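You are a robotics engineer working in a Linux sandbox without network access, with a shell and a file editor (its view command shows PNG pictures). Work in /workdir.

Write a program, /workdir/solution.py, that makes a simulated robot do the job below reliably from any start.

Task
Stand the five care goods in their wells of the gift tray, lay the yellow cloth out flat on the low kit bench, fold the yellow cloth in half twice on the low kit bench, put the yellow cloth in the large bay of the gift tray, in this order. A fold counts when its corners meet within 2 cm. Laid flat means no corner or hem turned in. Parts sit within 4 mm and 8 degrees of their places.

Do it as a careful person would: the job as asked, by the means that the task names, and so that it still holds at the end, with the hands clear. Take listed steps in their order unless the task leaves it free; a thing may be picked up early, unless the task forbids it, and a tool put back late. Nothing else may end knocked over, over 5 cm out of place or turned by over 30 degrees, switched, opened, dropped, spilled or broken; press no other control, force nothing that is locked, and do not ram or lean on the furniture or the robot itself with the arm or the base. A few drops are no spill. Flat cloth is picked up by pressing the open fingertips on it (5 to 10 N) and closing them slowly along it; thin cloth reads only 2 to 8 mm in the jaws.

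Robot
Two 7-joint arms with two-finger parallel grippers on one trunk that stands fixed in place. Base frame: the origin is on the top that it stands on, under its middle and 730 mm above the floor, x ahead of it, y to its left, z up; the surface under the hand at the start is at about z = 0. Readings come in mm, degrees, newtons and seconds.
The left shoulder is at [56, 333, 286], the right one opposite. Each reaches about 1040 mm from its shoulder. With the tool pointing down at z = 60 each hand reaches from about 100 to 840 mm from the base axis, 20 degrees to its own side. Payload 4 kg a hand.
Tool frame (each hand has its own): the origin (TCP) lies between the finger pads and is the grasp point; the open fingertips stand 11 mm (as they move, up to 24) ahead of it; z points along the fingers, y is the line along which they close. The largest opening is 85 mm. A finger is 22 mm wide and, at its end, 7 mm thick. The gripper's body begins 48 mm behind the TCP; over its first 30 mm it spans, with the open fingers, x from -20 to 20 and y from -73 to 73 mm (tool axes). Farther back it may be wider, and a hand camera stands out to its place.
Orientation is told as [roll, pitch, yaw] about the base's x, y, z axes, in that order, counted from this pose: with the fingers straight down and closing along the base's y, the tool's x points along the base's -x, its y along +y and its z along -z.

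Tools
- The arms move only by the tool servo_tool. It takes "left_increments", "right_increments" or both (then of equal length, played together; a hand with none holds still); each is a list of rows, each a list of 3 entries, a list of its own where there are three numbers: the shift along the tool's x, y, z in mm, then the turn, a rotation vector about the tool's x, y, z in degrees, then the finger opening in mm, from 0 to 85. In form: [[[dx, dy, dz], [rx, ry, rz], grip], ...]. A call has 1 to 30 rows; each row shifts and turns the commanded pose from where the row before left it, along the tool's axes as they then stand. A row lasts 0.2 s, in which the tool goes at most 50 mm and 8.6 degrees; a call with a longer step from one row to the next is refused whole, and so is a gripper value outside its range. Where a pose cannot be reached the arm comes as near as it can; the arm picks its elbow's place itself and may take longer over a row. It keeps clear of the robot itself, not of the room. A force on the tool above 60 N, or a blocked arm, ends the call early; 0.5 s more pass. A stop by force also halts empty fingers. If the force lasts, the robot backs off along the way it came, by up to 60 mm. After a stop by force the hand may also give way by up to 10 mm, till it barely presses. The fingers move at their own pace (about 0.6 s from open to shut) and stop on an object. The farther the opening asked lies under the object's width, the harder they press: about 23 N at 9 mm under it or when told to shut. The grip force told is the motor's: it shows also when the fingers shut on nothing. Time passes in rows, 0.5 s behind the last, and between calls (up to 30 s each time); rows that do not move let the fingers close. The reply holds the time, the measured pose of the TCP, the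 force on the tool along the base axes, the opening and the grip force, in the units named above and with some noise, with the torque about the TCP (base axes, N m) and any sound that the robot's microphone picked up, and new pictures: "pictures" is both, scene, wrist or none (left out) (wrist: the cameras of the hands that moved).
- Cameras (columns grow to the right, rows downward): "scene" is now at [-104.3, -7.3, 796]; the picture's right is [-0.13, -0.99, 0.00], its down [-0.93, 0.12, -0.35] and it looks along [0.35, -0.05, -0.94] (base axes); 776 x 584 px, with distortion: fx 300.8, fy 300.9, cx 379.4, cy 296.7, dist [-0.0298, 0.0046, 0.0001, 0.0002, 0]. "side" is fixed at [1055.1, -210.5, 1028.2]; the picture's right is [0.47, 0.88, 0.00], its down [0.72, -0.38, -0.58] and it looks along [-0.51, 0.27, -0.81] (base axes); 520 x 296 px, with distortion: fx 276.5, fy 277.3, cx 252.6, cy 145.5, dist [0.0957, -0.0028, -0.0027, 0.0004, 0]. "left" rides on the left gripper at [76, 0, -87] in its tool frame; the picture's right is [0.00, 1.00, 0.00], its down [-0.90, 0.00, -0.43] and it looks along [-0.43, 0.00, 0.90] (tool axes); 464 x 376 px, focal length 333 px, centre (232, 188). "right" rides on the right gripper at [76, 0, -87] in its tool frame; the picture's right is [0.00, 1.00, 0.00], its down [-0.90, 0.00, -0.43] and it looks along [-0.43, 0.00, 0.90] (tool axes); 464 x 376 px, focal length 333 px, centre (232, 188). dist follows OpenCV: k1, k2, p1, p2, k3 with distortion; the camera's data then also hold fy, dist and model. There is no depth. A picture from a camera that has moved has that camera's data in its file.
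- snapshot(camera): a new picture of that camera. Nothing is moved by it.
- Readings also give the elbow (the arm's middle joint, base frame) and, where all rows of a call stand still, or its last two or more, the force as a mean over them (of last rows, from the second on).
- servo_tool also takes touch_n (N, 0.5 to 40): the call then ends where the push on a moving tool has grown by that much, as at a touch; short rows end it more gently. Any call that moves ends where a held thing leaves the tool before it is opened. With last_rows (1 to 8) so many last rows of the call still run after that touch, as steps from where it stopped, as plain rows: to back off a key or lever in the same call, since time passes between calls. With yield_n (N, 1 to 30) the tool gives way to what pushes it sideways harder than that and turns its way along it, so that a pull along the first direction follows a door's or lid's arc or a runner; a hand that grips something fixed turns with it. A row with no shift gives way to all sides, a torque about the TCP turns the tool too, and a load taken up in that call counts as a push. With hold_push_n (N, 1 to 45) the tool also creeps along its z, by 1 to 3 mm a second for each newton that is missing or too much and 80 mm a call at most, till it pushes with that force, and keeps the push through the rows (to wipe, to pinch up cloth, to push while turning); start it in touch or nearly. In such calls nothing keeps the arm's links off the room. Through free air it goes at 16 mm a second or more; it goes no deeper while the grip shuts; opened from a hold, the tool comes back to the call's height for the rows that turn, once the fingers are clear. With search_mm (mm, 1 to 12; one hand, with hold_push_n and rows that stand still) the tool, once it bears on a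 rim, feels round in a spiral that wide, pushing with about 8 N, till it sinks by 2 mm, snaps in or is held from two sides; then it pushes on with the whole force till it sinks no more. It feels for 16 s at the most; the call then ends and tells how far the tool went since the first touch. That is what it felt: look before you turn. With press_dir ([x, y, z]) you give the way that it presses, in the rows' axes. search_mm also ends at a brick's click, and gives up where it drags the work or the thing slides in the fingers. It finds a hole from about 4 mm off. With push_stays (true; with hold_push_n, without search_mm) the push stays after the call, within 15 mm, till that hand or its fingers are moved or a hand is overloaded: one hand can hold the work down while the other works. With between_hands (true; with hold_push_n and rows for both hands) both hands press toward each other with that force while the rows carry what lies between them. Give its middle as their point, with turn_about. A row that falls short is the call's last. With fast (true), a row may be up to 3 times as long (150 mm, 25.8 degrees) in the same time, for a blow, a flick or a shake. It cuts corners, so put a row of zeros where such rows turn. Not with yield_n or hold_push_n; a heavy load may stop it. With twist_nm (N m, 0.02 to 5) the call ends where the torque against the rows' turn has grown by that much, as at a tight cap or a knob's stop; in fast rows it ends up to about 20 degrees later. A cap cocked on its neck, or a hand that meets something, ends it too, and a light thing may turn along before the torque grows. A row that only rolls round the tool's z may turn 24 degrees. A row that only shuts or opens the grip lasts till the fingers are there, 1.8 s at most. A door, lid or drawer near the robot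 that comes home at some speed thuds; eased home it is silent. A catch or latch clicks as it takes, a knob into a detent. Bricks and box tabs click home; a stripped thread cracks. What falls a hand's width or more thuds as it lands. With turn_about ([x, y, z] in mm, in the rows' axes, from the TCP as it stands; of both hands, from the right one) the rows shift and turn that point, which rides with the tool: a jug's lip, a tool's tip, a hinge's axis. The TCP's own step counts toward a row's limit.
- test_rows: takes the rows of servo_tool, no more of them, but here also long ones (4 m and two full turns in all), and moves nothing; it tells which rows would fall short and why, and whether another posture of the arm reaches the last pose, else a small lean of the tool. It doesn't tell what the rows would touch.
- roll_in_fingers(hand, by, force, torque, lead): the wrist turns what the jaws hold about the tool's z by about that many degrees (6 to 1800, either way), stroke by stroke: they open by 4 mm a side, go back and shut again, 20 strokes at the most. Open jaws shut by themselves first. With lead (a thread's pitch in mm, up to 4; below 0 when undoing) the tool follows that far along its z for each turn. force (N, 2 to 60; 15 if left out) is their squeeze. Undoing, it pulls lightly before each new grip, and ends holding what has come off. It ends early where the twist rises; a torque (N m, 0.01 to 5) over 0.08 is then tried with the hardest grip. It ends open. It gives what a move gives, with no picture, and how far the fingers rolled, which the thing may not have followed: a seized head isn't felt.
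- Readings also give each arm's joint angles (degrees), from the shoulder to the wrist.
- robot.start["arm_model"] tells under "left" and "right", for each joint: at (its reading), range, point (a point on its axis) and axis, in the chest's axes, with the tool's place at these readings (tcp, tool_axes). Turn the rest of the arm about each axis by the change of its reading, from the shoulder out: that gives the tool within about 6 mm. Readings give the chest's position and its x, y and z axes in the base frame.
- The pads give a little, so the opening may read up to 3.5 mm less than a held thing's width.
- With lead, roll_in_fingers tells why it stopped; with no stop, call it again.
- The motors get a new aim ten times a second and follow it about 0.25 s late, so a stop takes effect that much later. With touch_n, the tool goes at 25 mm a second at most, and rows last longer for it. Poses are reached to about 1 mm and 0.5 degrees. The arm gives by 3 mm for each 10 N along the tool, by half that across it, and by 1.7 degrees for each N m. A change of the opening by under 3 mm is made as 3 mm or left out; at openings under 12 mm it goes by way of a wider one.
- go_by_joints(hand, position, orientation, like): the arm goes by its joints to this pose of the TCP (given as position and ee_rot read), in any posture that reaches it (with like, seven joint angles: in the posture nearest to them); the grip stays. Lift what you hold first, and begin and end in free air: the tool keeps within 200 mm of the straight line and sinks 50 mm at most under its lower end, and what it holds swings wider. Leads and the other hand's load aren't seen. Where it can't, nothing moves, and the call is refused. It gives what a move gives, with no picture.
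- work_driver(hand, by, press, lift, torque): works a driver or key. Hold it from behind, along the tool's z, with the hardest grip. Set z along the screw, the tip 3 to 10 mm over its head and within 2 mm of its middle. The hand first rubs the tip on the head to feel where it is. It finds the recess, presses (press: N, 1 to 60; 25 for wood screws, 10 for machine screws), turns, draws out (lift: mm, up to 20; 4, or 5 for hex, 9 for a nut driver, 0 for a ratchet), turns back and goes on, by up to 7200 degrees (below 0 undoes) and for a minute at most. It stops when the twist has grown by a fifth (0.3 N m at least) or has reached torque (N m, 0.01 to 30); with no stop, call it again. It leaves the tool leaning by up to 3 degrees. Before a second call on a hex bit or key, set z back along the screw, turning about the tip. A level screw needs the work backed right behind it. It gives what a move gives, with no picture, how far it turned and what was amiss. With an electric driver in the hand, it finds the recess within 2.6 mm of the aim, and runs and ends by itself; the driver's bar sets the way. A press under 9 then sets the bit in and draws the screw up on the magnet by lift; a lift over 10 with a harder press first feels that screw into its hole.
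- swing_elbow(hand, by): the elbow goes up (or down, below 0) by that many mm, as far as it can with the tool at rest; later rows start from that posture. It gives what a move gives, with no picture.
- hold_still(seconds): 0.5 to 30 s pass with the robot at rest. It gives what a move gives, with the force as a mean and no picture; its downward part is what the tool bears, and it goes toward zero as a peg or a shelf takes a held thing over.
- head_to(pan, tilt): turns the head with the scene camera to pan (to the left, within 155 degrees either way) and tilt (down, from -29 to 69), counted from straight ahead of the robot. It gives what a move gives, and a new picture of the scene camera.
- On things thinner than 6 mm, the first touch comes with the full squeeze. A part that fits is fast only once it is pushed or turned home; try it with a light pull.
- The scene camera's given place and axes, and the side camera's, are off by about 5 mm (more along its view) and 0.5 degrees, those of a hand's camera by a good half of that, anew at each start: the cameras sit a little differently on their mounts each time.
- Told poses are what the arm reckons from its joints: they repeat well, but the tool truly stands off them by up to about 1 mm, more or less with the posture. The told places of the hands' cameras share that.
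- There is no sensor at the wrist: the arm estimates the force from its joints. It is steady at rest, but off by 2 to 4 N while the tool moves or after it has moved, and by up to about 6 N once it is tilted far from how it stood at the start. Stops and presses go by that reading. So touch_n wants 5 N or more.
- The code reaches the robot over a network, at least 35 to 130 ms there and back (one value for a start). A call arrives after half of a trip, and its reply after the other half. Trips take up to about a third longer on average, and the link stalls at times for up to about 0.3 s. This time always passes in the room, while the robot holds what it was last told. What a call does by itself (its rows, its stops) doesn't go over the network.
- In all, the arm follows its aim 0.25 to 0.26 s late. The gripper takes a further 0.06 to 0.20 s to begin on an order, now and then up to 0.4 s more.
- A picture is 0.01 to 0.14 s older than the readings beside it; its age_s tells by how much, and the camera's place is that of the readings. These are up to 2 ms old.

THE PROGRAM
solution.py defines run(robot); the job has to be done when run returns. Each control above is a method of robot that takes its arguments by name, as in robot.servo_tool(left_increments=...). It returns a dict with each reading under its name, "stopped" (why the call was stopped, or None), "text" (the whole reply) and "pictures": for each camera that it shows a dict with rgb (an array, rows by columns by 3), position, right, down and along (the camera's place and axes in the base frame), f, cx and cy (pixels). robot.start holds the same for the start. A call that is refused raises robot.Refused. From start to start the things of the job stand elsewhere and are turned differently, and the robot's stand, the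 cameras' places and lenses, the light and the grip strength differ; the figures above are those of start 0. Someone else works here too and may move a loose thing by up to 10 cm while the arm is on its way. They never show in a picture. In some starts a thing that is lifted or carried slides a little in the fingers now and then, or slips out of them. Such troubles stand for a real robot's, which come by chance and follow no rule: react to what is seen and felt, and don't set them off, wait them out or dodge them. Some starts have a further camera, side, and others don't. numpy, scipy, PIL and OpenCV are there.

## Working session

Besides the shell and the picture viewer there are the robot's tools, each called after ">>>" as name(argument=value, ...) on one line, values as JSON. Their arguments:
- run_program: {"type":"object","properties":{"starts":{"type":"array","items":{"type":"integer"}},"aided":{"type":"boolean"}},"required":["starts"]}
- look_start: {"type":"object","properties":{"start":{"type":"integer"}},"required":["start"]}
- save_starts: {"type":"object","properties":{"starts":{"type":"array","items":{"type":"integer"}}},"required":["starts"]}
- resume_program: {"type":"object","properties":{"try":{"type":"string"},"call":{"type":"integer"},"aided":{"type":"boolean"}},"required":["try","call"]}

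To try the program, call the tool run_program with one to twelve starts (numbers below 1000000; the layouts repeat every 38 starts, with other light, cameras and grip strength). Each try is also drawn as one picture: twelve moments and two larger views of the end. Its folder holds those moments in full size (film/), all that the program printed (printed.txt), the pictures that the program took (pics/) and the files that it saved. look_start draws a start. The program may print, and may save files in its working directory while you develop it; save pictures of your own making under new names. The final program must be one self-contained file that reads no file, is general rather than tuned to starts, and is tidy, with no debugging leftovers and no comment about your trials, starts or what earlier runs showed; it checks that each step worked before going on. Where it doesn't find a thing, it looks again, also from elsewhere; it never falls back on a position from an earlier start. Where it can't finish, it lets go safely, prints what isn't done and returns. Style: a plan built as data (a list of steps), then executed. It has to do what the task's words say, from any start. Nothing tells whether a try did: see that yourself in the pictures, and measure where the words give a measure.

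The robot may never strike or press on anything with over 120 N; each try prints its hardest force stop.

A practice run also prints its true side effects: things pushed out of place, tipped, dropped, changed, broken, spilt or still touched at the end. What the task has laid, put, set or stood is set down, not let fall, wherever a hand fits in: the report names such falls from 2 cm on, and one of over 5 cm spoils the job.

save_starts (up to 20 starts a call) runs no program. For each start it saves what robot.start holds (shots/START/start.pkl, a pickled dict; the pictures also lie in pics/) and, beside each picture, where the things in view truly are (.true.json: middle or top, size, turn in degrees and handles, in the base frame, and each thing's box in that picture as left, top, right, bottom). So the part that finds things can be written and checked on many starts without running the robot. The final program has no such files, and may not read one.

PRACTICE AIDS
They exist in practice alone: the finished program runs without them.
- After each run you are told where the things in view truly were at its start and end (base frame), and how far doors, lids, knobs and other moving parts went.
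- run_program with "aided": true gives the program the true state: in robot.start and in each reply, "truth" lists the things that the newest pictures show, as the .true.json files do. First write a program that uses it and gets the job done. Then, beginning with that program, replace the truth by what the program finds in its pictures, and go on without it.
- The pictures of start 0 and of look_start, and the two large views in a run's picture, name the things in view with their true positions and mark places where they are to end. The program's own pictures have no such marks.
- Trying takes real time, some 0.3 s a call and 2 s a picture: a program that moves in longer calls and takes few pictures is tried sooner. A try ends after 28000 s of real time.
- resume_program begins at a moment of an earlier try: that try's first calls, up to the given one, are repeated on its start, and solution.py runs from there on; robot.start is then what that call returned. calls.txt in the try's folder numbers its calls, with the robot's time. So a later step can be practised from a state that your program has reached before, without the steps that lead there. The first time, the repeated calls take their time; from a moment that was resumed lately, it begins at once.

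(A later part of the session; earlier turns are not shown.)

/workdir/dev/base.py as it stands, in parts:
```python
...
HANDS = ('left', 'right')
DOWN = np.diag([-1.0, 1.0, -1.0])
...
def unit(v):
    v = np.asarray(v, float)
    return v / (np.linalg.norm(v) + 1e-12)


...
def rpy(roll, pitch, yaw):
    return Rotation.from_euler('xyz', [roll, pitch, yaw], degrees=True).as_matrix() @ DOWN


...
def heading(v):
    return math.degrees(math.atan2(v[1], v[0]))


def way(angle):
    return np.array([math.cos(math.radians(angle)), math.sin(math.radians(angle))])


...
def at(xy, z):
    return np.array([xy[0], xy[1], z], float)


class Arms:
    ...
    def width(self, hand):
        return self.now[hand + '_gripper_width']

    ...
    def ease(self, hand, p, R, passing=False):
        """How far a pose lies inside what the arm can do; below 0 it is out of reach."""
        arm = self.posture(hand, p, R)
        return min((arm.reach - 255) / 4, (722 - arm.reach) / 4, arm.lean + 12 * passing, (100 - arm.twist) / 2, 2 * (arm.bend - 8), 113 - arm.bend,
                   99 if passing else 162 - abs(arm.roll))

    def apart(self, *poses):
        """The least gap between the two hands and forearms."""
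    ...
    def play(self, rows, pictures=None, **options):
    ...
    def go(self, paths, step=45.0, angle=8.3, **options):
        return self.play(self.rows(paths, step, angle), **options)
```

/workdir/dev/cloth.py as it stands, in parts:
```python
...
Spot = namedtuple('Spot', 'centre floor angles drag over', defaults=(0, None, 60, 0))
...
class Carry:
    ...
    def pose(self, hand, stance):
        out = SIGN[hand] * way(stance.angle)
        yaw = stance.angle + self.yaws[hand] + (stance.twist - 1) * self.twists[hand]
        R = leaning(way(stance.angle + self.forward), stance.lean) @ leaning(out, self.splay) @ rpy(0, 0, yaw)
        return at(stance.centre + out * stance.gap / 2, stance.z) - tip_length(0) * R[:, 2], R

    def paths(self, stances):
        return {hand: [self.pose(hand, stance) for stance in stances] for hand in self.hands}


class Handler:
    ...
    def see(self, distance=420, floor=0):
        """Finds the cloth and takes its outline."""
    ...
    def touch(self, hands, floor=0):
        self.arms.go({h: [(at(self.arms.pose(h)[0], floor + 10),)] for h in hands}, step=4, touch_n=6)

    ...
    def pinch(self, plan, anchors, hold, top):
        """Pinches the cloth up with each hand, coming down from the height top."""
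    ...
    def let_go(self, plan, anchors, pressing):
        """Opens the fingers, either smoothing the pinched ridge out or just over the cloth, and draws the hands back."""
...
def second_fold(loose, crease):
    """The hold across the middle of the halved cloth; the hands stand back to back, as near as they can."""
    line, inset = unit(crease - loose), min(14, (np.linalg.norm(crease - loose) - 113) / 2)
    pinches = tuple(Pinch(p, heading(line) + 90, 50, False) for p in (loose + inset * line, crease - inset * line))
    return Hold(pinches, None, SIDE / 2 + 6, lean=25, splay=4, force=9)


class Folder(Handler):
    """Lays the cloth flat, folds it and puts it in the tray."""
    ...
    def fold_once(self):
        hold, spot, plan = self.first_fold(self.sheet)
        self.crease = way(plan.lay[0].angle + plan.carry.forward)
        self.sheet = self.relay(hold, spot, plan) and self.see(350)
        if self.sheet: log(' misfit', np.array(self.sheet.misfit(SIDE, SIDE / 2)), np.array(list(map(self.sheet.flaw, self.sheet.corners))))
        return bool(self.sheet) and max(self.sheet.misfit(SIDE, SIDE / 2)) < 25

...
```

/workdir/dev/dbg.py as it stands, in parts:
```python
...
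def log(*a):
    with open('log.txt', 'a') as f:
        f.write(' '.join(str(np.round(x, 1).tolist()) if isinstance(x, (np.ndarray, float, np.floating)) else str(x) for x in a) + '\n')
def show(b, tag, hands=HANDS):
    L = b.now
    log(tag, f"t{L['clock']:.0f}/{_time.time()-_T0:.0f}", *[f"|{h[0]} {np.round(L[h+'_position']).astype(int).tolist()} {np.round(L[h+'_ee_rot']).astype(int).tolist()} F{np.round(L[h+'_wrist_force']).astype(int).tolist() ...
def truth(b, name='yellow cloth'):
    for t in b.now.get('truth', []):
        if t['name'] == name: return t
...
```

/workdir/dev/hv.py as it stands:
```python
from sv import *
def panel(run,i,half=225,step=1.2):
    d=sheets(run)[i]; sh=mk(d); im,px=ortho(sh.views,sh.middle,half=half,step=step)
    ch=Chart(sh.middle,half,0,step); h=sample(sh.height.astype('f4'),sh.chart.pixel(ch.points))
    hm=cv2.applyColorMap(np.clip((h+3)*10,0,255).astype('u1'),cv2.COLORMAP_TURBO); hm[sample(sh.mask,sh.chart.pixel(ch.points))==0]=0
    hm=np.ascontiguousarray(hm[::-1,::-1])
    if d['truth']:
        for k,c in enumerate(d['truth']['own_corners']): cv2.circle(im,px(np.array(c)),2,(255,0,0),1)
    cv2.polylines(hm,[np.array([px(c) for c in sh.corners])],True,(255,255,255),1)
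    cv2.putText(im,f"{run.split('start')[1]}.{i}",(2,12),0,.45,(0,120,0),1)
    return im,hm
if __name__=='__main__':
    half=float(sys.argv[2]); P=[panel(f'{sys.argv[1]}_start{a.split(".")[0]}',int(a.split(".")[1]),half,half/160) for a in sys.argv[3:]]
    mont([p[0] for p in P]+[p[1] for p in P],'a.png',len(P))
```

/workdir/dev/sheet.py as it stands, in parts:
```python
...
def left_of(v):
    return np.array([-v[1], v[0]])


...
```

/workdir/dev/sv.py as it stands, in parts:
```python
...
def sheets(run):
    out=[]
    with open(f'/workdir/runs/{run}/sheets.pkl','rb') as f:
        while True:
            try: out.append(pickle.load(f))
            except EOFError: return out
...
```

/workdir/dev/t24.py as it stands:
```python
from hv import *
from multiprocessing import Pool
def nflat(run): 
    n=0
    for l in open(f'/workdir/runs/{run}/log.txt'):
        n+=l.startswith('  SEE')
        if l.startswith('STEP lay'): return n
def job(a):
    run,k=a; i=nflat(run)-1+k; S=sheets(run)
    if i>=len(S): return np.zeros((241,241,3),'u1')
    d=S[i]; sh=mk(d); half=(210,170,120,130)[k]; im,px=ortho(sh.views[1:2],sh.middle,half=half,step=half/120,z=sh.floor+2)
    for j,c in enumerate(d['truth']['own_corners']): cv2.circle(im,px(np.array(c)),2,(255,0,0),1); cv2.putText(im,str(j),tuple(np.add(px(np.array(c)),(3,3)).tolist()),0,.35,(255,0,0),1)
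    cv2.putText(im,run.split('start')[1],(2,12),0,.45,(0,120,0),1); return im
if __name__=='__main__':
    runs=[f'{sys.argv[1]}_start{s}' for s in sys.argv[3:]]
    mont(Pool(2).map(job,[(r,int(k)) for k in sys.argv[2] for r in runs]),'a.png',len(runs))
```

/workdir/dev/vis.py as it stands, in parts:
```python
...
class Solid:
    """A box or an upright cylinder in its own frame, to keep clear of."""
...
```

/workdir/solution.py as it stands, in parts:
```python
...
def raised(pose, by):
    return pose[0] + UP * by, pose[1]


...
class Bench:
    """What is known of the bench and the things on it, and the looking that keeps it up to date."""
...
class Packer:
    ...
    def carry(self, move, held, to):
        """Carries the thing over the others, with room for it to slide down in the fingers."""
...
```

View /workdir/dev/a.png

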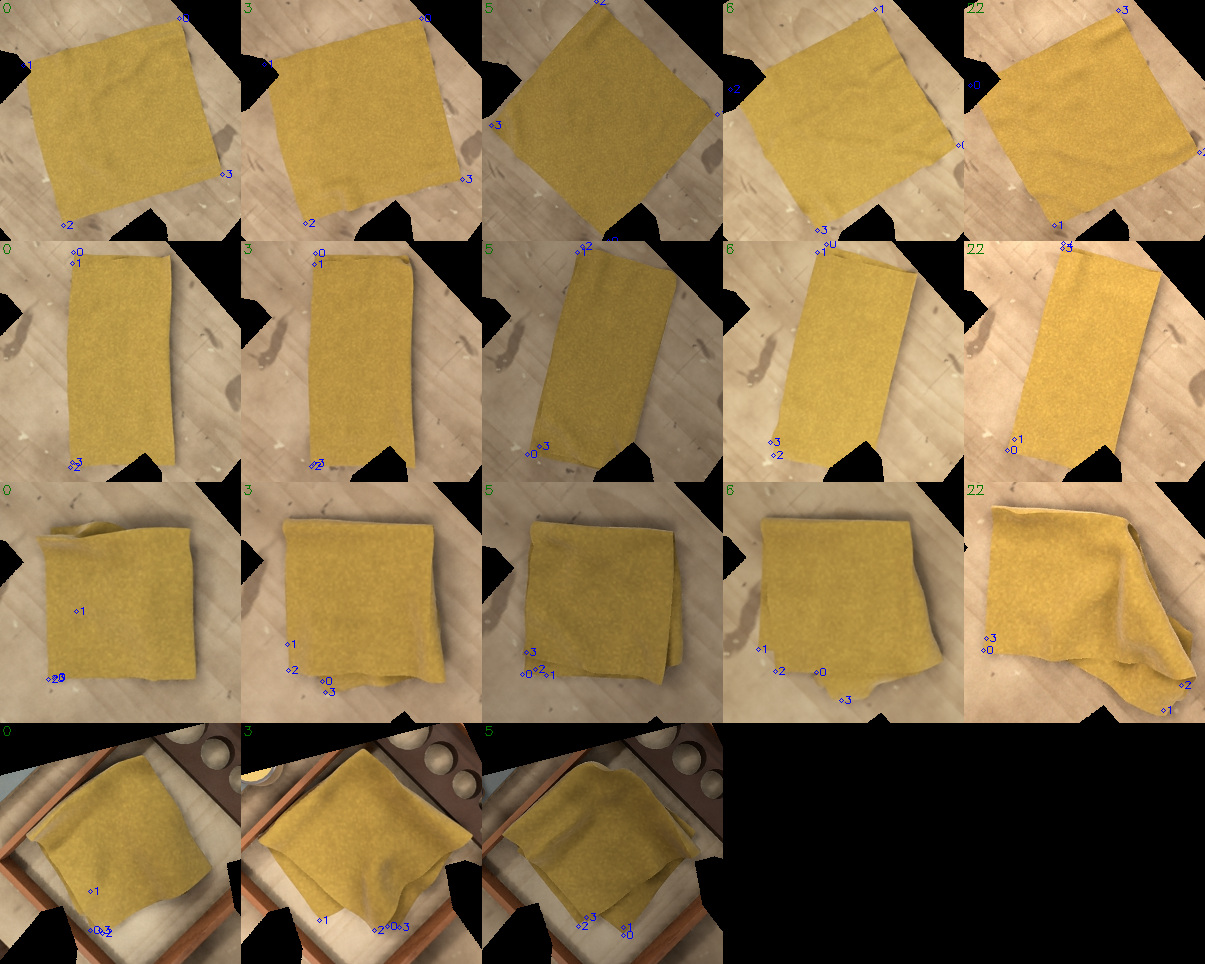

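```bash
cd /workdir/runs; sed -n '/STEP lay/,$p' 019_start0/log.txt | grep -v "tip\|pair" | cut -c1-230; echo; sed -n '/STEP lay/,$p' 019_start22/log.txt | grep -v "tip\|pair" | cut -c1-230
```

```text
STEP lay_flat True 119.7 37
  plan 11.6 [['left', 'right'], 106, 165, 90]
  plan 14.0 [['left', 'right'], 195, 180, 90]
 HOLD 1 [[263.0, -90.0], [512.0, -24.0]]
  plan ['left', 'right'] 195 180 90
   aim [0.6, -0.5, 0.1] [-0.5, -0.5, -0.9]
   touch [0.6, -1.2, 0.0] [-0.0, 0.3, -0.2]
   shut [1.2, -1.2, 1.4] [1.4, 1.9, 1.0] [2.0, 2.0]
  up t150/390 |l [259, -50, 209] [0, 0, 180] F[-2, 0, 2] w2.0 g23 |r [521, -50, 209] [0, 0, 180] F[2, -1, 0] w2.0 g17 
  laid t155/426 |l [260, -137, 34] [-25, 0, 180] F[-3, 0, 1] w2.0 g23 |r [521, -135, 34] [-25, 0, -180] F[2, 0, 0] w2.0 g17 
  SEE [390.0, -50.0]
SHEET 50 [389.8, -64.6] ([[544, 2, 1], [528, 4, 3], [239, 6, 2], [246, 4, 1]], 0.5)
 misfit [8.6, 6.5, 6.0] [2.4, 5.6, 15.2, 2.0]
STEP fold_once True 172.7 53
  plan 15.0 [['left', 'right'], 90, 90, -90]
 HOLD 1 [[391.0, -7.0], [391.0, -122.0]]
  plan ['left', 'right'] 90 90 -90
   aim [-0.5, 0.3, 0.2] [0.3, 0.3, -0.4]
   touch [-0.3, 0.2, -0.3] [0.8, 0.0, -1.3]
   shut [1.8, -1.2, 2.9] [0.8, 0.8, 1.7] [4.3, 4.3]
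  up t200/570 |l [390, 9, 209] [0, -4, -90] F[-1, -1, 1] w4.1 g5 |r [390, -109, 209] [0, -4, 90] F[1, 1, -1] w4.1 g6 
  laid t205/611 |l [476, 10, 34] [-25, -4, -88] F[-3, -3, 0] w4.1 g5 |r [476, -110, 33] [25, -4, 88] F[1, 2, 1] w4.1 g5 
  SEE [390.0, -50.0]
SHEET 26 [407.0, -43.9] ([[332, 21, 1], [398, 0, 1], [330, 28, 4], [331, 22, 2]], 0.26)
 misfit [7.5, 6.0, 4.8] [3.5, 14.3, 23.1, 21.7]
STEP fold_again True 222.9 70
  plan 7.8 [['left'], -43, 0, 0.0]
 HOLD 1 [[457.0, -90.0]]
  plan ['left'] -43 0 0.0
   aim [-0.3, -0.5, 0.3]
   touch [0.7, -0.4, 1.2]
   shut [2.3, -1.9, 3.0] [8.0]
  up t246/809 |l [195, 397, 316] [-25, 0, -90] F[0, -1, 0] w3.6 g7 
  laid t250/859 |l [398, 395, 42] [-25, 0, -90] F[-5, 0, 2] w3.6 g7 
  SEE [297.3, 395.8]
SHEET 24 [309.2, 413.9] ([[215, 446, 7], [257, 446, 14], [212, 433, 7], [215, 436, 7]], 0.25)
 misfit [8.9, 10.1, 7.1] [12.8, 18.0, 11.9, 16.3]
STEP pack True 262.7 84

STEP lay_flat True 123.9 39
  plan 12.1 [['left', 'right'], 117, 165, 90]
  plan 4.6 [['right', 'left'], 31, 165, -90]
 HOLD 1 [[338.0, 63.0], [457.0, -171.0]]
  plan ['left', 'right'] 117 165 90
   aim [0.3, -0.5, 0.3] [0.1, 0.1, 0.3]
   touch [-0.1, -0.2, 0.1] [0.4, 0.0, -0.5]
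   shut [1.7, -1.6, 1.6] [0.9, 0.5, 0.8] [2.0, 2.0]
  up t147/365 |l [261, -16, 209] [0, 0, 165] F[1, 2, -1] w2.0 g29 |r [519, -83, 208] [0, 0, 165] F[1, 1, 0] w2.0 g32 
  laid t153/399 |l [239, -98, 34] [-25, 0, 165] F[0, -2, 2] w2.0 g29 |r [496, -166, 33] [-25, 0, 165] F[1, 1, 1] w2.0 g32 
  SEE [390.0, -50.0]
SHEET 52 [383.5, -64.7] ([[257, 45, 3], [273, 34, 1], [550, -35, 1], [544, -33, 3]], 0.52)
 misfit [13.0, 3.7, 2.2] [6.0, 7.1, 6.1, 2.9]
STEP fold_once True 171.3 55
  plan 13.9 [['left', 'right'], 74, 90, -90]
 HOLD 1 [[400.0, -8.0], [368.0, -121.0]]
  plan ['left', 'right'] 74 90 -90
   aim [-0.1, -0.2, -0.4] [0.2, 0.1, 0.5]
   touch [0.4, -0.3, -0.5] [-0.4, -0.0, -1.4]
   shut [1.8, -2.0, 2.7] [0.3, 0.4, 1.5] [9.0, 2.0]
  up t200/550 |l [390, 12, 210] [0, -4, -90] F[1, -3, -2] w5.1 g20 |r [391, -112, 210] [0, -4, 90] F[1, 0, -1] w2.0 g10 
  laid t204/587 |l [475, 12, 33] [-25, -4, -88] F[-2, -1, 0] w5.5 g20 |r [475, -110, 33] [25, -4, 89] F[0, -2, 0] w2.0 g11 
  SEE [390.0, -50.0]
SHEET 33 [388.5, -66.8] ([[340, 34, 4], [280, -146, 9], [305, -164, 1], [352, 31, 1]], 0.34)
 misfit [135.4, 118.3, 37.5] [40.8, 36.0, 99.0, 13.5]
STEP fold_again False 220.5 72
```

```bash
cd /workdir/dev; cat > t25.py <<'E'
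from t24 import *
for s in (0,3,5,6,14,17,22,30,9,20):
    run=f'019_start{s}'; S=sheets(run); i=nflat(run)-1
    L=open(f'/workdir/runs/{run}/log.txt').read().split('STEP lay_flat')[1]
    pl=re.findall(r"  plan \[.*\] (\S+) (\S+) (\S+)",L)[0]; pick,ang,fw=map(float,pl)
    H=np.array(ast.literal_eval(re.findall(r'HOLD 1 (.*)',L)[0]))
    C0=np.array(S[i]['truth']['own_corners'])[:,:2]; C1=np.array(S[i+1]['truth']['own_corners'])
    a=(C0-H.mean(0))@np.array([way(pick),way(pick+fw)]).T
    b=(C1[:,:2]-[390,-50])@np.array([way(ang),way(ang+fw)]).T
    o=sorted(range(4),key=lambda k:(a[k,1]<0,a[k,0]<0))
    print(s,int(ang-pick),'flat',a[o].round().astype(int).tolist(),'fold',np.c_[b,C1[:,2]][o].round().astype(int).tolist())
E
python3 t25.py | sed 's/, /,/g'; cat ../runs/019_start0/calls.txt | sed -n '36,54p' | cut -c1-150; python3 -c "import mujoco" 
```

```text
0 -15 flat [[137,147],[-145,145],[151,-144],[-137,-139]] fold [[144,-54,1],[-154,-52,1],[151,-56,2],[-138,-54,3]]
3 -14 flat [[144,147],[-147,146],[152,-138],[-136,-140]] fold [[134,-74,1],[-163,-72,1],[139,-78,1],[-148,-74,4]]
5 26 flat [[153,147],[-139,145],[134,-140],[-150,-145]] fold [[140,-72,1],[-155,-79,1],[125,-60,11],[-166,-73,1]]
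6 46 flat [[134,146],[-153,136],[148,-143],[-142,-143]] fold [[132,-52,1],[-160,-47,1],[148,-42,1],[-146,-57,1]]
14 3 flat [[145,146],[-150,147],[144,-148],[-134,-142]] fold [[134,-65,1],[-161,-63,1],[141,-67,1],[-146,-64,3]]
17 16 flat [[132,142],[-154,143],[154,-147],[-141,-151]] fold [[130,-63,1],[-157,-69,1],[144,-71,1],[-151,-70,4]]
22 48 flat [[131,139],[-155,141],[150,-146],[-140,-146]] fold [[135,-51,1],[-151,-56,1],[153,-57,3],[-144,-56,3]]
30 36 flat [[130,140],[-157,137],[151,-145],[-132,-146]] fold [[122,-76,1],[-167,-80,1],[141,-81,2],[-154,-82,3]]
9 -13 flat [[141,147],[-145,145],[152,-140],[-134,-143]] fold [[139,-78,1],[-152,-75,1],[145,-79,2],[-149,-74,15]]
20 32 flat [[140,140],[-153,144],[152,-145],[-141,-148]] fold [[114,-89,1],[-181,-95,1],[122,-96,1],[-175,-96,2]]
36 115.8 s servo_tool
37 119.7 s servo_tool
38 130.2 s servo_tool
39 134.8 s servo_tool
40 136.2 s servo_tool
41 137.2 s servo_tool
42 139.1 s servo_tool
43 146.8 s servo_tool
44 148.0 s servo_tool
45 150.2 s servo_tool
46 155.3 s servo_tool
47 156.7 s servo_tool
48 158.2 s servo_tool
49 159.1 s servo_tool
50 162.2 s servo_tool
51 165.0 s servo_tool
52 168.8 s servo_tool
53 172.7 s servo_tool
54 180.1 s servo_tool
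```

```bash
cd /workdir/dev; cat > t25.py <<'E'
from t24 import *
for s in (0,3,5,6,14,17,22,30,9,20):
    run=f'019_start{s}'; S=sheets(run); i=nflat(run)-1
    C=np.array(S[i]['truth']['own_corners'])[:,:2]
    sh=mk(S[i]); V=sh.corners; V=np.array([V[np.linalg.norm(V-c,axis=1).argmin()] for c in C])
    d=lambda C,a,b: round(float(np.linalg.norm(C[a]-C[b])))
    print(s,'ccw' if (C[1]-C[0])@left_of(C[1]-C[2])>0 else 'cw','sides',[d(C,k,(k+1)%4) for k in range(4)],'diag',d(C,0,2),d(C,1,3),'seen',[d(V,k,(k+1)%4) for k in range(4)],d(V,0,2),d(V,1,3), 'off',(V-C).round().astype(int).tolist())
print(S[i]['truth'])
E
python3 t25.py | sed 's/, /,/g'
```

```text
0 ccw sides [285,289,292,282] diag 414 397 seen [287,288,293,283] 412 402 off [[0,1],[2,5],[3,4],[-1,1]]
3 ccw sides [286,288,286,291] diag 413 401 seen [290,284,289,290] 415 401 off [[2,2],[1,5],[4,8],[2,4]]
5 ccw sides [291,290,285,287] diag 421 394 seen [291,287,291,288] 419 398 off [[2,1],[2,2],[1,-1],[-2,5]]
6 ccw sides [279,290,290,287] diag 411 399 seen [276,289,288,289] 411 396 off [[-3,2],[-5,0],[-1,2],[-1,5]]
14 ccw sides [289,279,294,295] diag 417 401 seen [287,279,294,295] 412 404 off [[-1,2],[4,0],[3,0],[0,0]]
17 ccw sides [290,286,294,295] diag 423 401 seen [287,284,289,293] 419 396 off [[-3,-3],[-2,0],[-4,1],[-6,-4]]
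22 ccw sides [287,285,287,290] diag 419 393 seen [285,287,287,292] 421 393 off [[-6,3],[-4,2],[-3,0],[-4,2]]
30 ccw sides [286,287,284,284] diag 418 388 seen [284,287,284,285] 419 386 off [[-5,0],[-2,0],[-4,-1],[-4,-1]]
9 ccw sides [287,286,288,286] diag 412 400 seen [283,289,288,289] 413 399 off [[3,1],[3,5],[5,1],[6,1]]
20 ccw sides [293,293,285,292] diag 420 402 seen [290,289,289,292] 416 405 off [[-1,1],[-3,-1],[1,-3],[-6,-3]]
{'name': 'yellow cloth','centre': [434.0,-25.0,1.0],'corners': [[237.0,-18.0,6.0],[433.0,-235.0,1.0],[639.0,-27.0,1.0],[437.0,185.0,1.0]],'top_z': 10.0,'own_corners': [[433.0,-235.0,1.0],[639.0,-27.0,1.0],[437.0,185.0,1.0],[237.0,-18.0,6.0]],'lies_open': 0.98}
```

```bash
cd /workdir
grep STEP runs/019_start*/log.txt | awk '{printf "%s %s %s; ", $1,$4,$5}' | sed 's/runs.019_start//g; s/.log.txt:STEP//g'; echo; sed -n '/^class Bench/,/^class Packer/p' dev/goods.py | head -120; cat dev/mk.sh dev/mont.py
```

```text
0 119.7 37; 0 172.7 53; 0 222.9 70; 0 262.7 84; 14 77.7 21; 14 122.6 37; 14 172.0 54; 14 211.7 68; 17 124.1 39; 17 169.1 55; 17 216.7 72; 17 265.7 87; 20 146.5 46; 20 192.4 62; 20 241.3 79; 20 285.4 93; 22 123.9 39; 22 171.3 55; 22 220.5 72; 3 125.2 39; 3 172.0 55; 3 221.2 72; 3 260.9 86; 30 121.8 37; 30 168.1 53; 30 218.3 70; 30 257.2 84; 5 120.4 38; 5 166.9 54; 5 215.6 71; 5 254.7 85; 6 208.6 74; 6 257.6 90; 6 307.7 107; 9 262.7 85; 9 315.3 101; 9 362.1 118; 9 402.4 132; 
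class Bench:
    """What is known of the bench and the things on it, and the looking that keeps it up to date."""

    def __init__(self, arms):
        self.arms, self.mount = arms, np.zeros(6)
        self.top = self.tray = self.board = self.heap = None
        self.goods = {}

    def view(self):
        """The left camera's picture from the last move."""
        view = View(self.arms.now['pictures']['left'], self.mount, (*self.arms.pose('left'), self.arms.width('left')))
        view.raw = self.arms.now['pictures']['left'], (*self.arms.pose('left'), self.arms.width('left'))  #DBG
        return view

    def look(self, target, distance, slant, bearings):
        """Pictures of target from several sides; at bearing 0 the camera stands beyond it."""
        views, target = [], np.asarray(target, float)
        self.arms.straighten('left')
        azimuth = heading(target - self.arms.shoulder['left'])
        if self.arms.now['left_joint angles'][6] * self.arms.posture('left', target, rpy(0, 0, azimuth + 180 + bearings[0])).roll < 0:
            bearings = bearings[::-1]
        for bearing in bearings:
            poses = []
            for nearer, less, turned in itertools.product((1, 0.85, 0.7), (0, 10, 20), (1, 0.7, 1.3)):
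                R = rpy(0, 25.5 - slant + less, azimuth + 180 + bearing * turned)
                poses.append((target - R @ (nearer * distance * np.array([-0.43, 0, 0.903]) + [76, 0, -87]), R))
            pose = max(poses, key=lambda pose: min(self.arms.ease('left', *pose), 3))
            p, R = self.arms.pose('left')
            self.arms.go({'left': [(at(p, max(p[2], 135)),), (*pose, 85), (None,)]}, pictures='wrist')
            if 'left' in self.arms.now['pictures']:
                views.append(self.view())
        return views

    def others(self, without):
        return [Solid(*pose, GOODS[name].size, GOODS[name].round) for name, pose in self.goods.items() if name != without]

    def solids(self, without=None):
        solids = TRAY.solids(*self.tray) + [s for s in (self.board, self.heap) if s]
        if self.board:
            solids.append(Solid(at(self.board.p, 14), self.board.R, (32, 32, 10)))
        return solids + self.others(without)

    def well(self, name):
        return compose(self.tray, (np.array([Tray.WELLS[name][0], Tray.ROW, Tray.SEAT + GOODS[name].height / 2]), np.eye(3)))

    def seated(self, name):
        if name not in self.goods:
            return False
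        p, R = relative(self.well(name), self.goods[name])
        return np.linalg.norm(p[:2]) < 3 and abs(p[2]) < 4.5 and R[2, 2] > 0.995

    def survey(self):
        """Finds the bench and the tray, and sets the left camera's mount right by the tray's edges."""
        scene = View(self.arms.robot.start['pictures']['scene'])
        self.arms.go({'right': [(self.arms.shoulder['right'] + [280, 20, -20],)]})
        for pan in (20, -20, 50):
            self.top = find_bench(scene)
            p = find_tray([scene], self.top, self.top.p, 560, 4)[1]
            high = self.look(p + at(130 * unit((p - self.arms.shoulder['left'])[:2]), 0), 580, 3, (-80, 80))
            _, p, R = find_tray(high, self.top, p, 60, 2.5)
            views = self.look(p + R @ [0, -85, 20], 275, 20, (-125, -45, 45, 125))
            self.mount[:] = 0
            p, R, support = fit_edges(TRAY, p, R, views + high, (10, 10, 0.7, 0.1, 0.1, 3), (14, 8, 4, 3, 2, 1.5, 1.5), self.mount)
            log('tray', p, heading(R[:, 0]), support, self.mount)
            if support > 0.55:
                self.tray = p, R
                self.board = find_board(high, p, 450, 3)
                self.note_heap(high, p, 520)
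                return True
            self.arms.now = self.arms.robot.head_to(pan=pan, tilt=62)
            scene = View(self.arms.now['pictures']['scene'])
        return False

    def note_heap(self, views, middle, half):
        chart = Chart(middle, half, 12, 3)
        patch = largest_patch((chart.paint(views, lambda v: v.colour('cloth'))[0] > 0.4) & (self.top.inset(chart.points) > -20))
        if patch is not None and cv2.contourArea(patch) * chart.step ** 2 > 4000:
            self.heap = Heap(chart, cv2.fillPoly(np.zeros(chart.points.shape[:2], np.uint8), [patch], 1))

    def follow_tray(self, views):
        """Brings the tray's pose up to date, with what stands in it."""
        inside = {name: relative(self.tray, pose) for name, pose in self.goods.items() if self.seated(name)}
        freedom = (2, 2, 0.01, 0.01, 0.01, 0.6)
        p, R, support = fit_edges(TRAY, *self.tray, views, freedom, (3, 2, 1.5))
        if support < 0.4:
            _, p, R = find_tray(views, self.top, self.tray[0], 140, 2.5)
            p, R, support = fit_edges(TRAY, p + UP * self.tray[0][2], R, views, (5, 5, 0.01, 0.01, 0.01, 3), (8, 4, 3, 2, 1.5))
        log('follow', p - self.tray[0], support)
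        if support >= 0.4:
            self.tray = p, R
            self.goods.update({name: compose(self.tray, pose) for name, pose in inside.items()})
        return support >= 0.4

    def note(self, name, views, middle, radius):
        """Looks for one of the goods, in its well and within radius of middle."""
        fit, well = (0.0,), self.well(name)
        if np.linalg.norm((well[0] - middle)[:2]) < radius + 10:
            fit = refine(GOODS[name], *well, views, (1, 1, 2, 3, 3, 2), above=Tray.INSERT + 1)
        if fit[0] < 1.4 * FOUND:
            fit = max(fit, locate(name, views, middle, radius), key=lambda fit: fit[0])
        quality, p, R = (*fit, None, None)[:3]
        log('note', name, radius, round(quality, 2), *err(self, name, p, R))
        if quality < FOUND or self.top.inset(p) < -15:
            return False
        self.goods[name] = p, R
        return True

    def note_wells(self):
        """Checks what stands in the wells."""
        views = self.look(self.well('dauber')[0], 260, 30, (-100, 60))
        self.follow_tray(views)
        for name, (p, _) in list(self.goods.items()):
            if np.linalg.norm((p - self.well(name)[0])[:2]) < 20 and not self.note(name, views, self.well(name)[0], 60):
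                del self.goods[name]

    def inspect(self, target):
        """A close look round a place, for all the loose goods near it."""
        views = self.look(at(target, 20), 285, 32, (-115, 0, 115))
        for name in GOODS:
            if name not in self.goods:
#!/bin/bash
cd /workdir/dev; cat base.py dbg.py vis.py find.py goods.py sheet.py cloth.py "$@" > ../solution.py; python3 -m py_compile ../solution.py
import cv2,sys,numpy as np,glob,os
def mont(files,out,cols=4,scale=1.0,label=True):
    ims=[]
    for f in files:
        im=cv2.imread(f) if isinstance(f,str) else f
        if scale!=1: im=cv2.resize(im,None,fx=scale,fy=scale,interpolation=cv2.INTER_CUBIC if scale>1 else cv2.INTER_AREA)
        if label and isinstance(f,str): cv2.putText(im,os.path.basename(f)[:-4],(3,14),0,0.5,(0,255,0),1)
        ims.append(im)
    H=max(i.shape[0] for i in ims);W=max(i.shape[1] for i in ims)
    rows=(len(ims)+cols-1)//cols
    M=np.zeros((rows*H,min(cols,len(ims))*W,3),np.uint8)
    for k,i in enumerate(ims): M[k//cols*H:k//cols*H+i.shape[0],k%cols*W:k%cols*W+i.shape[1]]=i
    cv2.imwrite(out,M)
if __name__=='__main__':
    mont(sys.argv[4:],sys.argv[1],int(sys.argv[2]),float(sys.argv[3]))
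```

```bash
cd /workdir/dev; cat > xs.py <<'E'

class Stub:
    heap=None
    class top:
        inset=staticmethod(lambda p: np.full(np.shape(p)[:-1],999.))
    def __init__(s,arms): s.arms=arms; s.mount=np.zeros(6)
    def solids(s): return [Solid(np.array([322,371,13.]),rpy(0,0,45)@DOWN,(210,286,26))]
    look=Bench.look; view=Bench.view
def setup(robot):
    arms=Arms(robot); f=Folder(arms,Stub(arms)); f.centre=np.array([390.,-50]); 
    for h in HANDS: arms.grip[h]=min(85,arms.width(h))
    return arms,f
def stage(arms,tag,pics='scene',hands=HANDS):
    arms.play({h:[[[0,0,0],[0,0,0],arms.grip[h]]] for h in hands},pictures=pics)
    C=np.array(truth(arms)['own_corners']); 
    log('>',tag,str(C.astype(int).tolist()).replace(' ',''),truth(arms)['lies_open'],[arms.width(h) for h in hands]); return C
def dist(C,a,b): return round(float(np.linalg.norm(C[a]-C[b])))
def spread(C): return np.sort(np.linalg.norm(C[:,None]-C,axis=-1),axis=1).max(0).round()[[1,3]].tolist()
def ccw(C):
    C=C[:,:2]; m=C.mean(0); return C[np.argsort([heading(c-m) for c in C])]
def stretch(f,a,b,by=15,force=7):
    arms=f.arms; line=unit(a-b); best=None
    for order in ((a,b),(b,a)):
        for fl in itertools.product((0,90,180,270),repeat=2):
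            poses={h:(at(p+30*unit((a+b)/2-p),40),rpy(0,0,heading(line)+k)) for h,p,k in zip(HANDS,order,fl)}
            w=min(min(arms.ease(h,*poses[h]) for h in HANDS),arms.apart(*poses.values()))
            if not best or w>best[0]: best=w,poses
    poses=best[1]
    for h in HANDS:
        here=arms.pose(h)[0]; arms.go({h:[(at(here,max(here[2],135)),),(at(poses[h][0],110),poses[h][1],22),(poses[h][0],)]})
    f.touch(HANDS)
    arms.go({h:[(None,),(arms.pose(h)[0]+at(by*unit(poses[h][0][:2]-(a+b)/2),0),)] for h in HANDS},step=3,hold_push_n=force)
    show(arms,'stretched')
    arms.go({h:[raised(arms.pose(h),15),raised(arms.pose(h),110)] for h in HANDS},step=25)
E
cat > x8.py <<'E'
def diag2(arms,f):
    C=stage(arms,'f1')[:,:2]
    import pickle
    f.where=C.mean(0)-[0,70]; f.sheet=f.see(350); f.crease=way(270)
    middles = (f.sheet.corners + np.roll(f.sheet.corners, 1, 0)) / 2
    loose, crease = (middles[pick(middles @ f.crease)] for pick in (np.argmin, np.argmax))
    hold, spot = second_fold(loose, crease), Spot(f.centre)
    plan=f.plan(hold,spot)[1]; carry,pinches,pick,lift,lay=plan; an=dict.fromkeys(HANDS,0)
    f.pinch(plan,an,hold,18); stage(arms,'z40','wrist')
    for z in (100,140,185):
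        arms.go(carry.paths([pick._replace(z=z)]),step=15); stage(arms,f'z{z}','wrist')
    arms.go(carry.paths(lay[:1]),step=15); stage(arms,'start','both')
    for s in lay[1:]:
        arms.go(carry.paths([s]),step=15); stage(arms,f'lay{s.z:.0f}','wrist')
    f.let_go(plan,an,False); log(spread(stage(arms,'end'))); f.see(290)
def square(arms,f):
    C=stage(arms,'flat'); log(dist(C,0,2),dist(C,1,3))
    for k in range(2):
        stretch(f,C[1,:2],C[3,:2]); C=stage(arms,'stretched'); log(dist(C,0,2),dist(C,1,3),[dist(C,k,k-1) for k in range(4)])
    f.where=C.mean(0)[:2]; f.sheet=f.see(); f.fold_once(); log(spread(stage(arms,'end')))
def run(robot):
    arms,f=setup(robot)
    (diag2 if arms.now['clock']>160 else square)(arms,f)
E
./mk.sh xs.py x8.py
```

```text
(no output)
```

>>> resume_program(try="019_start3", call=55, aided=true)

```text
start 3: the program ran to its end; ended at 238 s after 36 calls; force stops 0; side effects: none; picture: runs/020_start3/film.png
truly, at the start (base frame, mm): tin of table wax middle [402.0, 505.0, 22.0], turned 16.0 degrees; small oil bottle middle [583.0, 576.0, 42.0], turned -30.0 degrees; turned wax dauber middle [328.0, 576.0, 36.0], turned -167.0 degrees; blue filler stick middle [521.0, 589.0, 33.0], turned -27.0 degrees; red rubbing block middle [477.0, 638.0, 24.0], turned -1.0 degrees; yellow cloth middle [650.0, 428.0, 19.0], its own corners [[725.0, 500.0, 1.0], [608.0, 488.0, 1.0], [572.0, 379.0, 13.0], [763.0, 394.0, 3.0]], 29% lying open; low kit bench top [304.0, 92.0, 0.0], turned -135.0 degrees; large bay of the gift tray top [297.0, 396.0, 6.0], turned -135.0 degrees; care goods board middle [435.0, 583.0, 10.0], turned -135.0 degrees; gift tray middle [322.0, 371.0, 13.0], turned -135.0 degrees
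truly, at the end (base frame, mm): tin of table wax middle [402.0, 505.0, 22.0], turned 16.0 degrees; small oil bottle middle [583.0, 576.0, 42.0], turned -30.0 degrees; turned wax dauber middle [328.0, 576.0, 36.0], turned -167.0 degrees; blue filler stick middle [521.0, 589.0, 33.0], turned -27.0 degrees; red rubbing block middle [477.0, 638.0, 24.0], turned -1.0 degrees; yellow cloth middle [410.0, -51.0, 6.0], its own corners [[336.0, 21.0, 1.0], [379.0, 4.0, 1.0], [336.0, 12.0, 4.0], [334.0, 2.0, 1.0]], 27% lying open; low kit bench top [304.0, 92.0, 0.0], turned -135.0 degrees; large bay of the gift tray top [297.0, 396.0, 6.0], turned -135.0 degrees; rough oak board middle [42.0, -651.0, 61.0], turned 45.0 degrees; banding parts board middle [361.0, -134.0, -214.0], turned -135.0 degrees; oak pressure bar middle [424.0, -198.0, -205.0], turned -135.0 degrees; gift tray middle [322.0, 371.0, 13.0], turned -135.0 degrees
```

>>> resume_program(try="019_start30", call=37, aided=true)

```text
start 30: the program ran to its end; ended at 205 s after 34 calls; force stops 0; side effects: none; picture: runs/021_start30/film.png
truly, at the start (base frame, mm): tin of table wax middle [452.0, 464.0, 22.0], turned 153.0 degrees; small oil bottle middle [571.0, 590.0, 42.0], turned -30.0 degrees; turned wax dauber middle [392.0, 604.0, 36.0], turned -70.0 degrees; blue filler stick middle [494.0, 670.0, 24.0], turned 117.0 degrees; red rubbing block middle [296.0, 617.0, 13.0], turned -17.0 degrees; yellow cloth middle [667.0, 394.0, 18.0], its own corners [[714.0, 469.0, 1.0], [629.0, 400.0, 1.0], [611.0, 295.0, 1.0], [769.0, 431.0, 3.0]], 31% lying open; low kit bench top [304.0, 92.0, 0.0], turned -135.0 degrees; large bay of the gift tray top [297.0, 396.0,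 6.0], turned -135.0 degrees; care goods board middle [435.0, 570.0, 10.0], turned -134.0 degrees; gift tray middle [322.0, 371.0, 13.0], turned -135.0 degrees
truly, at the end (base frame, mm): tin of table wax middle [452.0, 464.0, 22.0], turned 153.0 degrees; small oil bottle middle [571.0, 590.0, 42.0], turned -30.0 degrees; turned wax dauber middle [392.0, 604.0, 36.0], turned -70.0 degrees; blue filler stick middle [494.0, 670.0, 24.0], turned 117.0 degrees; red rubbing block middle [296.0, 617.0, 13.0], turned -17.0 degrees; yellow cloth middle [384.0, -63.0, 2.0], its own corners [[257.0, 38.0, 2.0], [253.0, 34.0, 1.0], [540.0, -31.0, 1.0], [545.0, -32.0, 2.0]], 50% lying open; low kit bench top [304.0, 92.0, 0.0], turned -135.0 degrees; large bay of the gift tray top [297.0, 396.0, 6.0], turned -135.0 degrees; rough oak board middle [42.0, -651.0, 61.0], turned 45.0 degrees
```

```bash
cd /workdir; grep -v "tip\|plan" runs/020_start3/log.txt | cut -c1-170;  grep -v "tip\|plan" runs/021_start30/log.txt | cut -c1-170; ls runs/020_start3/pics | tr '\n' ' '; stat -c '%y %n' runs/02[01]*/log.txt
```

```text
> f1 [[553,22,1],[538,24,4],[251,28,1],[256,24,1]] 0.5 [84.8, 85.2]
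  SEE [399.5, -45.5]
SHEET 48 [398.7, -44.7] ([[553, 22, 1], [538, 24, 4], [251, 28, 1], [256, 24, 1]], 0.51)
   aim [-0.7, 0.2, -0.4] [0.2, -0.4, 0.6]
   touch [-0.4, -0.1, -0.0] [0.7, 0.3, -0.4]
   shut [1.0, -1.3, 2.9] [2.1, 1.7, 1.9] [3.6, 2.4]
> z40 [[521,26,1],[499,27,4],[281,20,1],[285,18,1]] 0.4 [3.6, 2.4]
> z100 [[464,28,1],[443,28,1],[341,21,1],[347,16,1]] 0.2 [3.6, 2.4]
> z140 [[413,23,5],[418,26,27],[388,17,12],[398,3,5]] 0.1 [3.6, 2.4]
> z185 [[412,22,50],[418,26,72],[388,16,57],[397,3,51]] 0.1 [3.6, 2.4]
> start [[268,16,50],[273,21,72],[244,9,57],[254,-4,51]] 0.1 [3.6, 2.4]
> lay145 [[284,16,10],[290,21,32],[260,9,18],[270,-4,11]] 0.1 [3.6, 2.4]
> lay115 [[286,19,1],[328,22,5],[278,12,1],[281,-2,1]] 0.1 [3.6, 2.4]
> lay30 [[301,21,1],[352,11,1],[299,12,1],[297,1,1]] 0.2 [3.6, 2.4]
> lay12 [[337,21,1],[379,4,1],[337,11,5],[335,1,1]] 0.2 [3.6, 2.4]
> end [[336,21,1],[379,4,1],[336,12,4],[334,2,1]] 0.3 [26.4, 26.4]
[44.0, 46.0]
  SEE [398.7, -44.7]
SHEET 25 [409.7, -53.7] ([[336, 21, 1], [379, 4, 1], [336, 12, 4], [334, 2, 1]], 0.27)
> flat [[441,180,2],[233,-16,2],[416,-237,1],[620,-40,1]] 0.9 [85.1, 85.1]
418 388
stretched t133/309 |l [251, -20, 25] [0, 0, 176] F[4, 2, 7] w22.6 g0 |r [606, -37, 26] [0, 0, 176] F[-3, 0, 7] w21.8 g1 
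> stretched [[439,182,2],[221,-15,2],[415,-237,1],[634,-39,2]] 1.0 [22.6, 21.5]
420 414 [295, 294, 295, 295]
stretched t142/328 |l [239, -18, 25] [0, 0, 177] F[5, 2, 6] w22.6 g0 |r [618, -36, 26] [0, 0, 177] F[-5, -1, 7] w21.5 g0 
> stretched [[451,170,1],[233,-19,2],[429,-225,1],[649,-41,1]] 0.9 [22.6, 21.5]
396 417 [289, 289, 284, 287]
  SEE [440.5, -28.8]
SHEET 95 [440.0, -28.2] ([[451, 170, 1], [233, -19, 2], [429, -225, 1], [649, -41, 1]], 0.93)
 HOLD 1 [[353.0, 63.0], [527.0, -120.0]]
   aim [0.7, 0.4, 0.5] [0.4, 0.1, 0.0]
   touch [0.7, -0.1, -0.1] [0.7, -0.2, 0.4]
   shut [0.8, -1.6, 1.5] [1.3, 0.6, 2.0] [1.9, 1.9]
  up t180/422 |l [267, -17, 209] [0, 0, 165] F[2, 1, -1] w1.9 g27 |r [514, -82, 209] [0, 0, 165] F[0, -1, -1] w1.9 g24 
  laid t185/452 |l [245, -100, 34] [-25, 0, 165] F[1, 4, -1] w1.9 g27 |r [492, -165, 34] [-25, 0, 165] F[1, 0, 0] w1.9 g24 
  SEE [390.0, -50.0]
SHEET 48 [382.6, -65.3] ([[257, 38, 2], [253, 34, 1], [540, -31, 1], [545, -32, 2]], 0.5)
 misfit [6.8, 6.7, 6.0] [8.6, 9.8, 7.8, 6.0]
> end [[257,38,2],[253,34,1],[540,-31,1],[545,-32,2]] 0.5 [85.1, 84.7]
[6.0, 299.0]
079_left.json 079_left.png 080_scene.json 080_scene.png 081_left.json 081_left.png 082_left.json 082_left.png 083_left.json 083_left.png 093_left.json 093_left.png 093_right.json 093_right.png 096_left.json 096_left.png 096_right.json 096_right.png 098_left.json 098_left.png 098_right.json 098_right.png 100_left.json 100_left.png 100_right.json 100_right.png 102_left.json 102_left.png 102_right.json 102_right.png 102_scene.json 102_scene.png 104_left.json 104_left.png 104_right.json 104_right.png 106_left.json 106_left.png 106_right.json 106_right.png 108_left.json 108_left.png 108_right.json 108_right.png 110_left.json 110_left.png 110_right.json 110_right.png 115_scene.json 115_scene.png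 117_left.json 117_left.png 118_left.json 118_left.png 119_left.json 119_left.png 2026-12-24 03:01:33.268943282 +0000 runs/020_start3/log.txt
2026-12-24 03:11:52.703036935 +0000 runs/021_start30/log.txt
```

```bash
cd /workdir/runs/020_start3/pics; python3 /workdir/dev/mont.py /workdir/dev/a.png 5 0.62 093_left.png 098_left.png 102_left.png 106_left.png 108_left.png 093_right.png 098_right.png 102_right.png 106_right.png 108_right.png
```

```text
(no output)
```

View /workdir/dev/a.png

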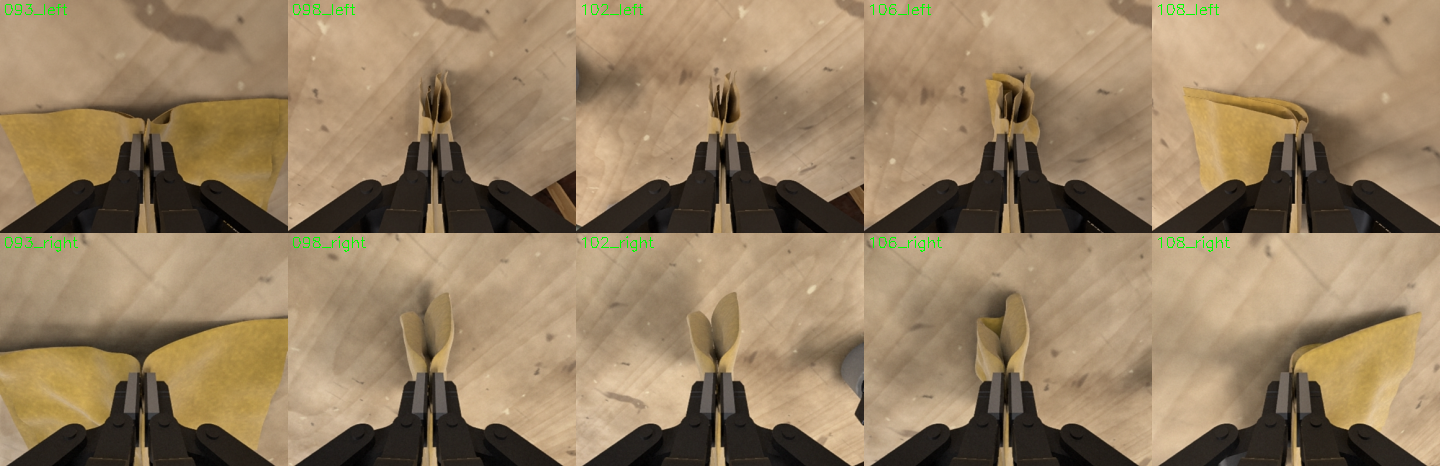

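```bash
cd /workdir
for s in 0 3 5 6 14 17 22 30 9 20; do sed -n '/STEP fold_once/,$p' runs/019_start$s/log.txt | awk -v s=$s 'BEGIN{printf "%s: ",s} /shut/{sub(/.*\] \[/,"["); printf "%s ",$0} / up /{while(match($0,/w[0-9.]+/)){printf "%s ",substr($0,RSTART,RLENGTH); $0=substr($0,RSTART+RLENGTH)}} /SHEET/{sub(/.*\(/,""); gsub(/ /,""); printf "%s ",$0} END{print ""}'; done
```

```text
0: [4.3, 4.3] w4.1 w4.1 [[332,21,1],[398,0,1],[330,28,4],[331,22,2]],0.26) [8.0] w3.6 [[215,446,7],[257,446,14],[212,433,7],[215,436,7]],0.25) 
3: [9.2, 3.6] w9.2 w3.6 [[332,6,1],[369,41,1],[343,40,1],[321,3,1]],0.28) [4.8] w2.4 [[224,367,7],[231,441,7],[220,382,13],[223,355,7]],0.3) 
5: [3.6, 3.2] w3.6 w2.8 [[354,53,1],[353,29,2],[359,40,1],[376,49,12]],0.27) [4.0] w3.6 [[215,380,7],[223,380,7],[225,429,7],[234,420,19]],0.27) 
6: [9.4, 3.2] w9.4 w3.2 [[339,-27,1],[362,31,1],[340,14,1],[311,-52,1]],0.31) 
14: [3.2, 3.2] w3.2 w3.2 [[349,42,1],[376,43,1],[358,52,1],[344,35,1]],0.27) [3.6] w3.2 [[213,431,11],[227,448,7],[215,416,13],[218,412,7]],0.27) 
17: [7.5, 2.4] w3.1 w2.0 [[353,48,2],[351,37,2],[350,45,1],[380,53,1]],0.26) [2.4] w2.4 [[223,424,9],[219,412,7],[216,456,7],[236,477,18]],0.28) 
22: [9.0, 2.0] w5.1 w2.0 [[340,34,4],[280,-146,9],[305,-164,1],[352,31,1]],0.34) 
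30: [7.8, 3.0] w7.0 w3.0 [[354,49,4],[355,37,2],[354,47,1],[378,55,1]],0.27) [4.1] w4.1 [[214,445,7],[215,423,18],[210,433,7],[247,445,7]],0.24) 
9: [2.9, 2.3] w2.9 w2.3 [[357,59,2],[345,46,1],[345,38,1],[359,43,1]],0.28) [3.2] w3.2 [[225,425,9],[238,403,7],[219,442,8],[269,448,7]],0.28) 
20: [8.0, 2.8] w4.5 w2.8 [[370,50,1],[389,56,1],[373,54,1],[372,44,2]],0.26) [4.5] w4.5 [[172,387,7],[186,398,7],[176,381,7],[179,375,7]],0.26) 
```

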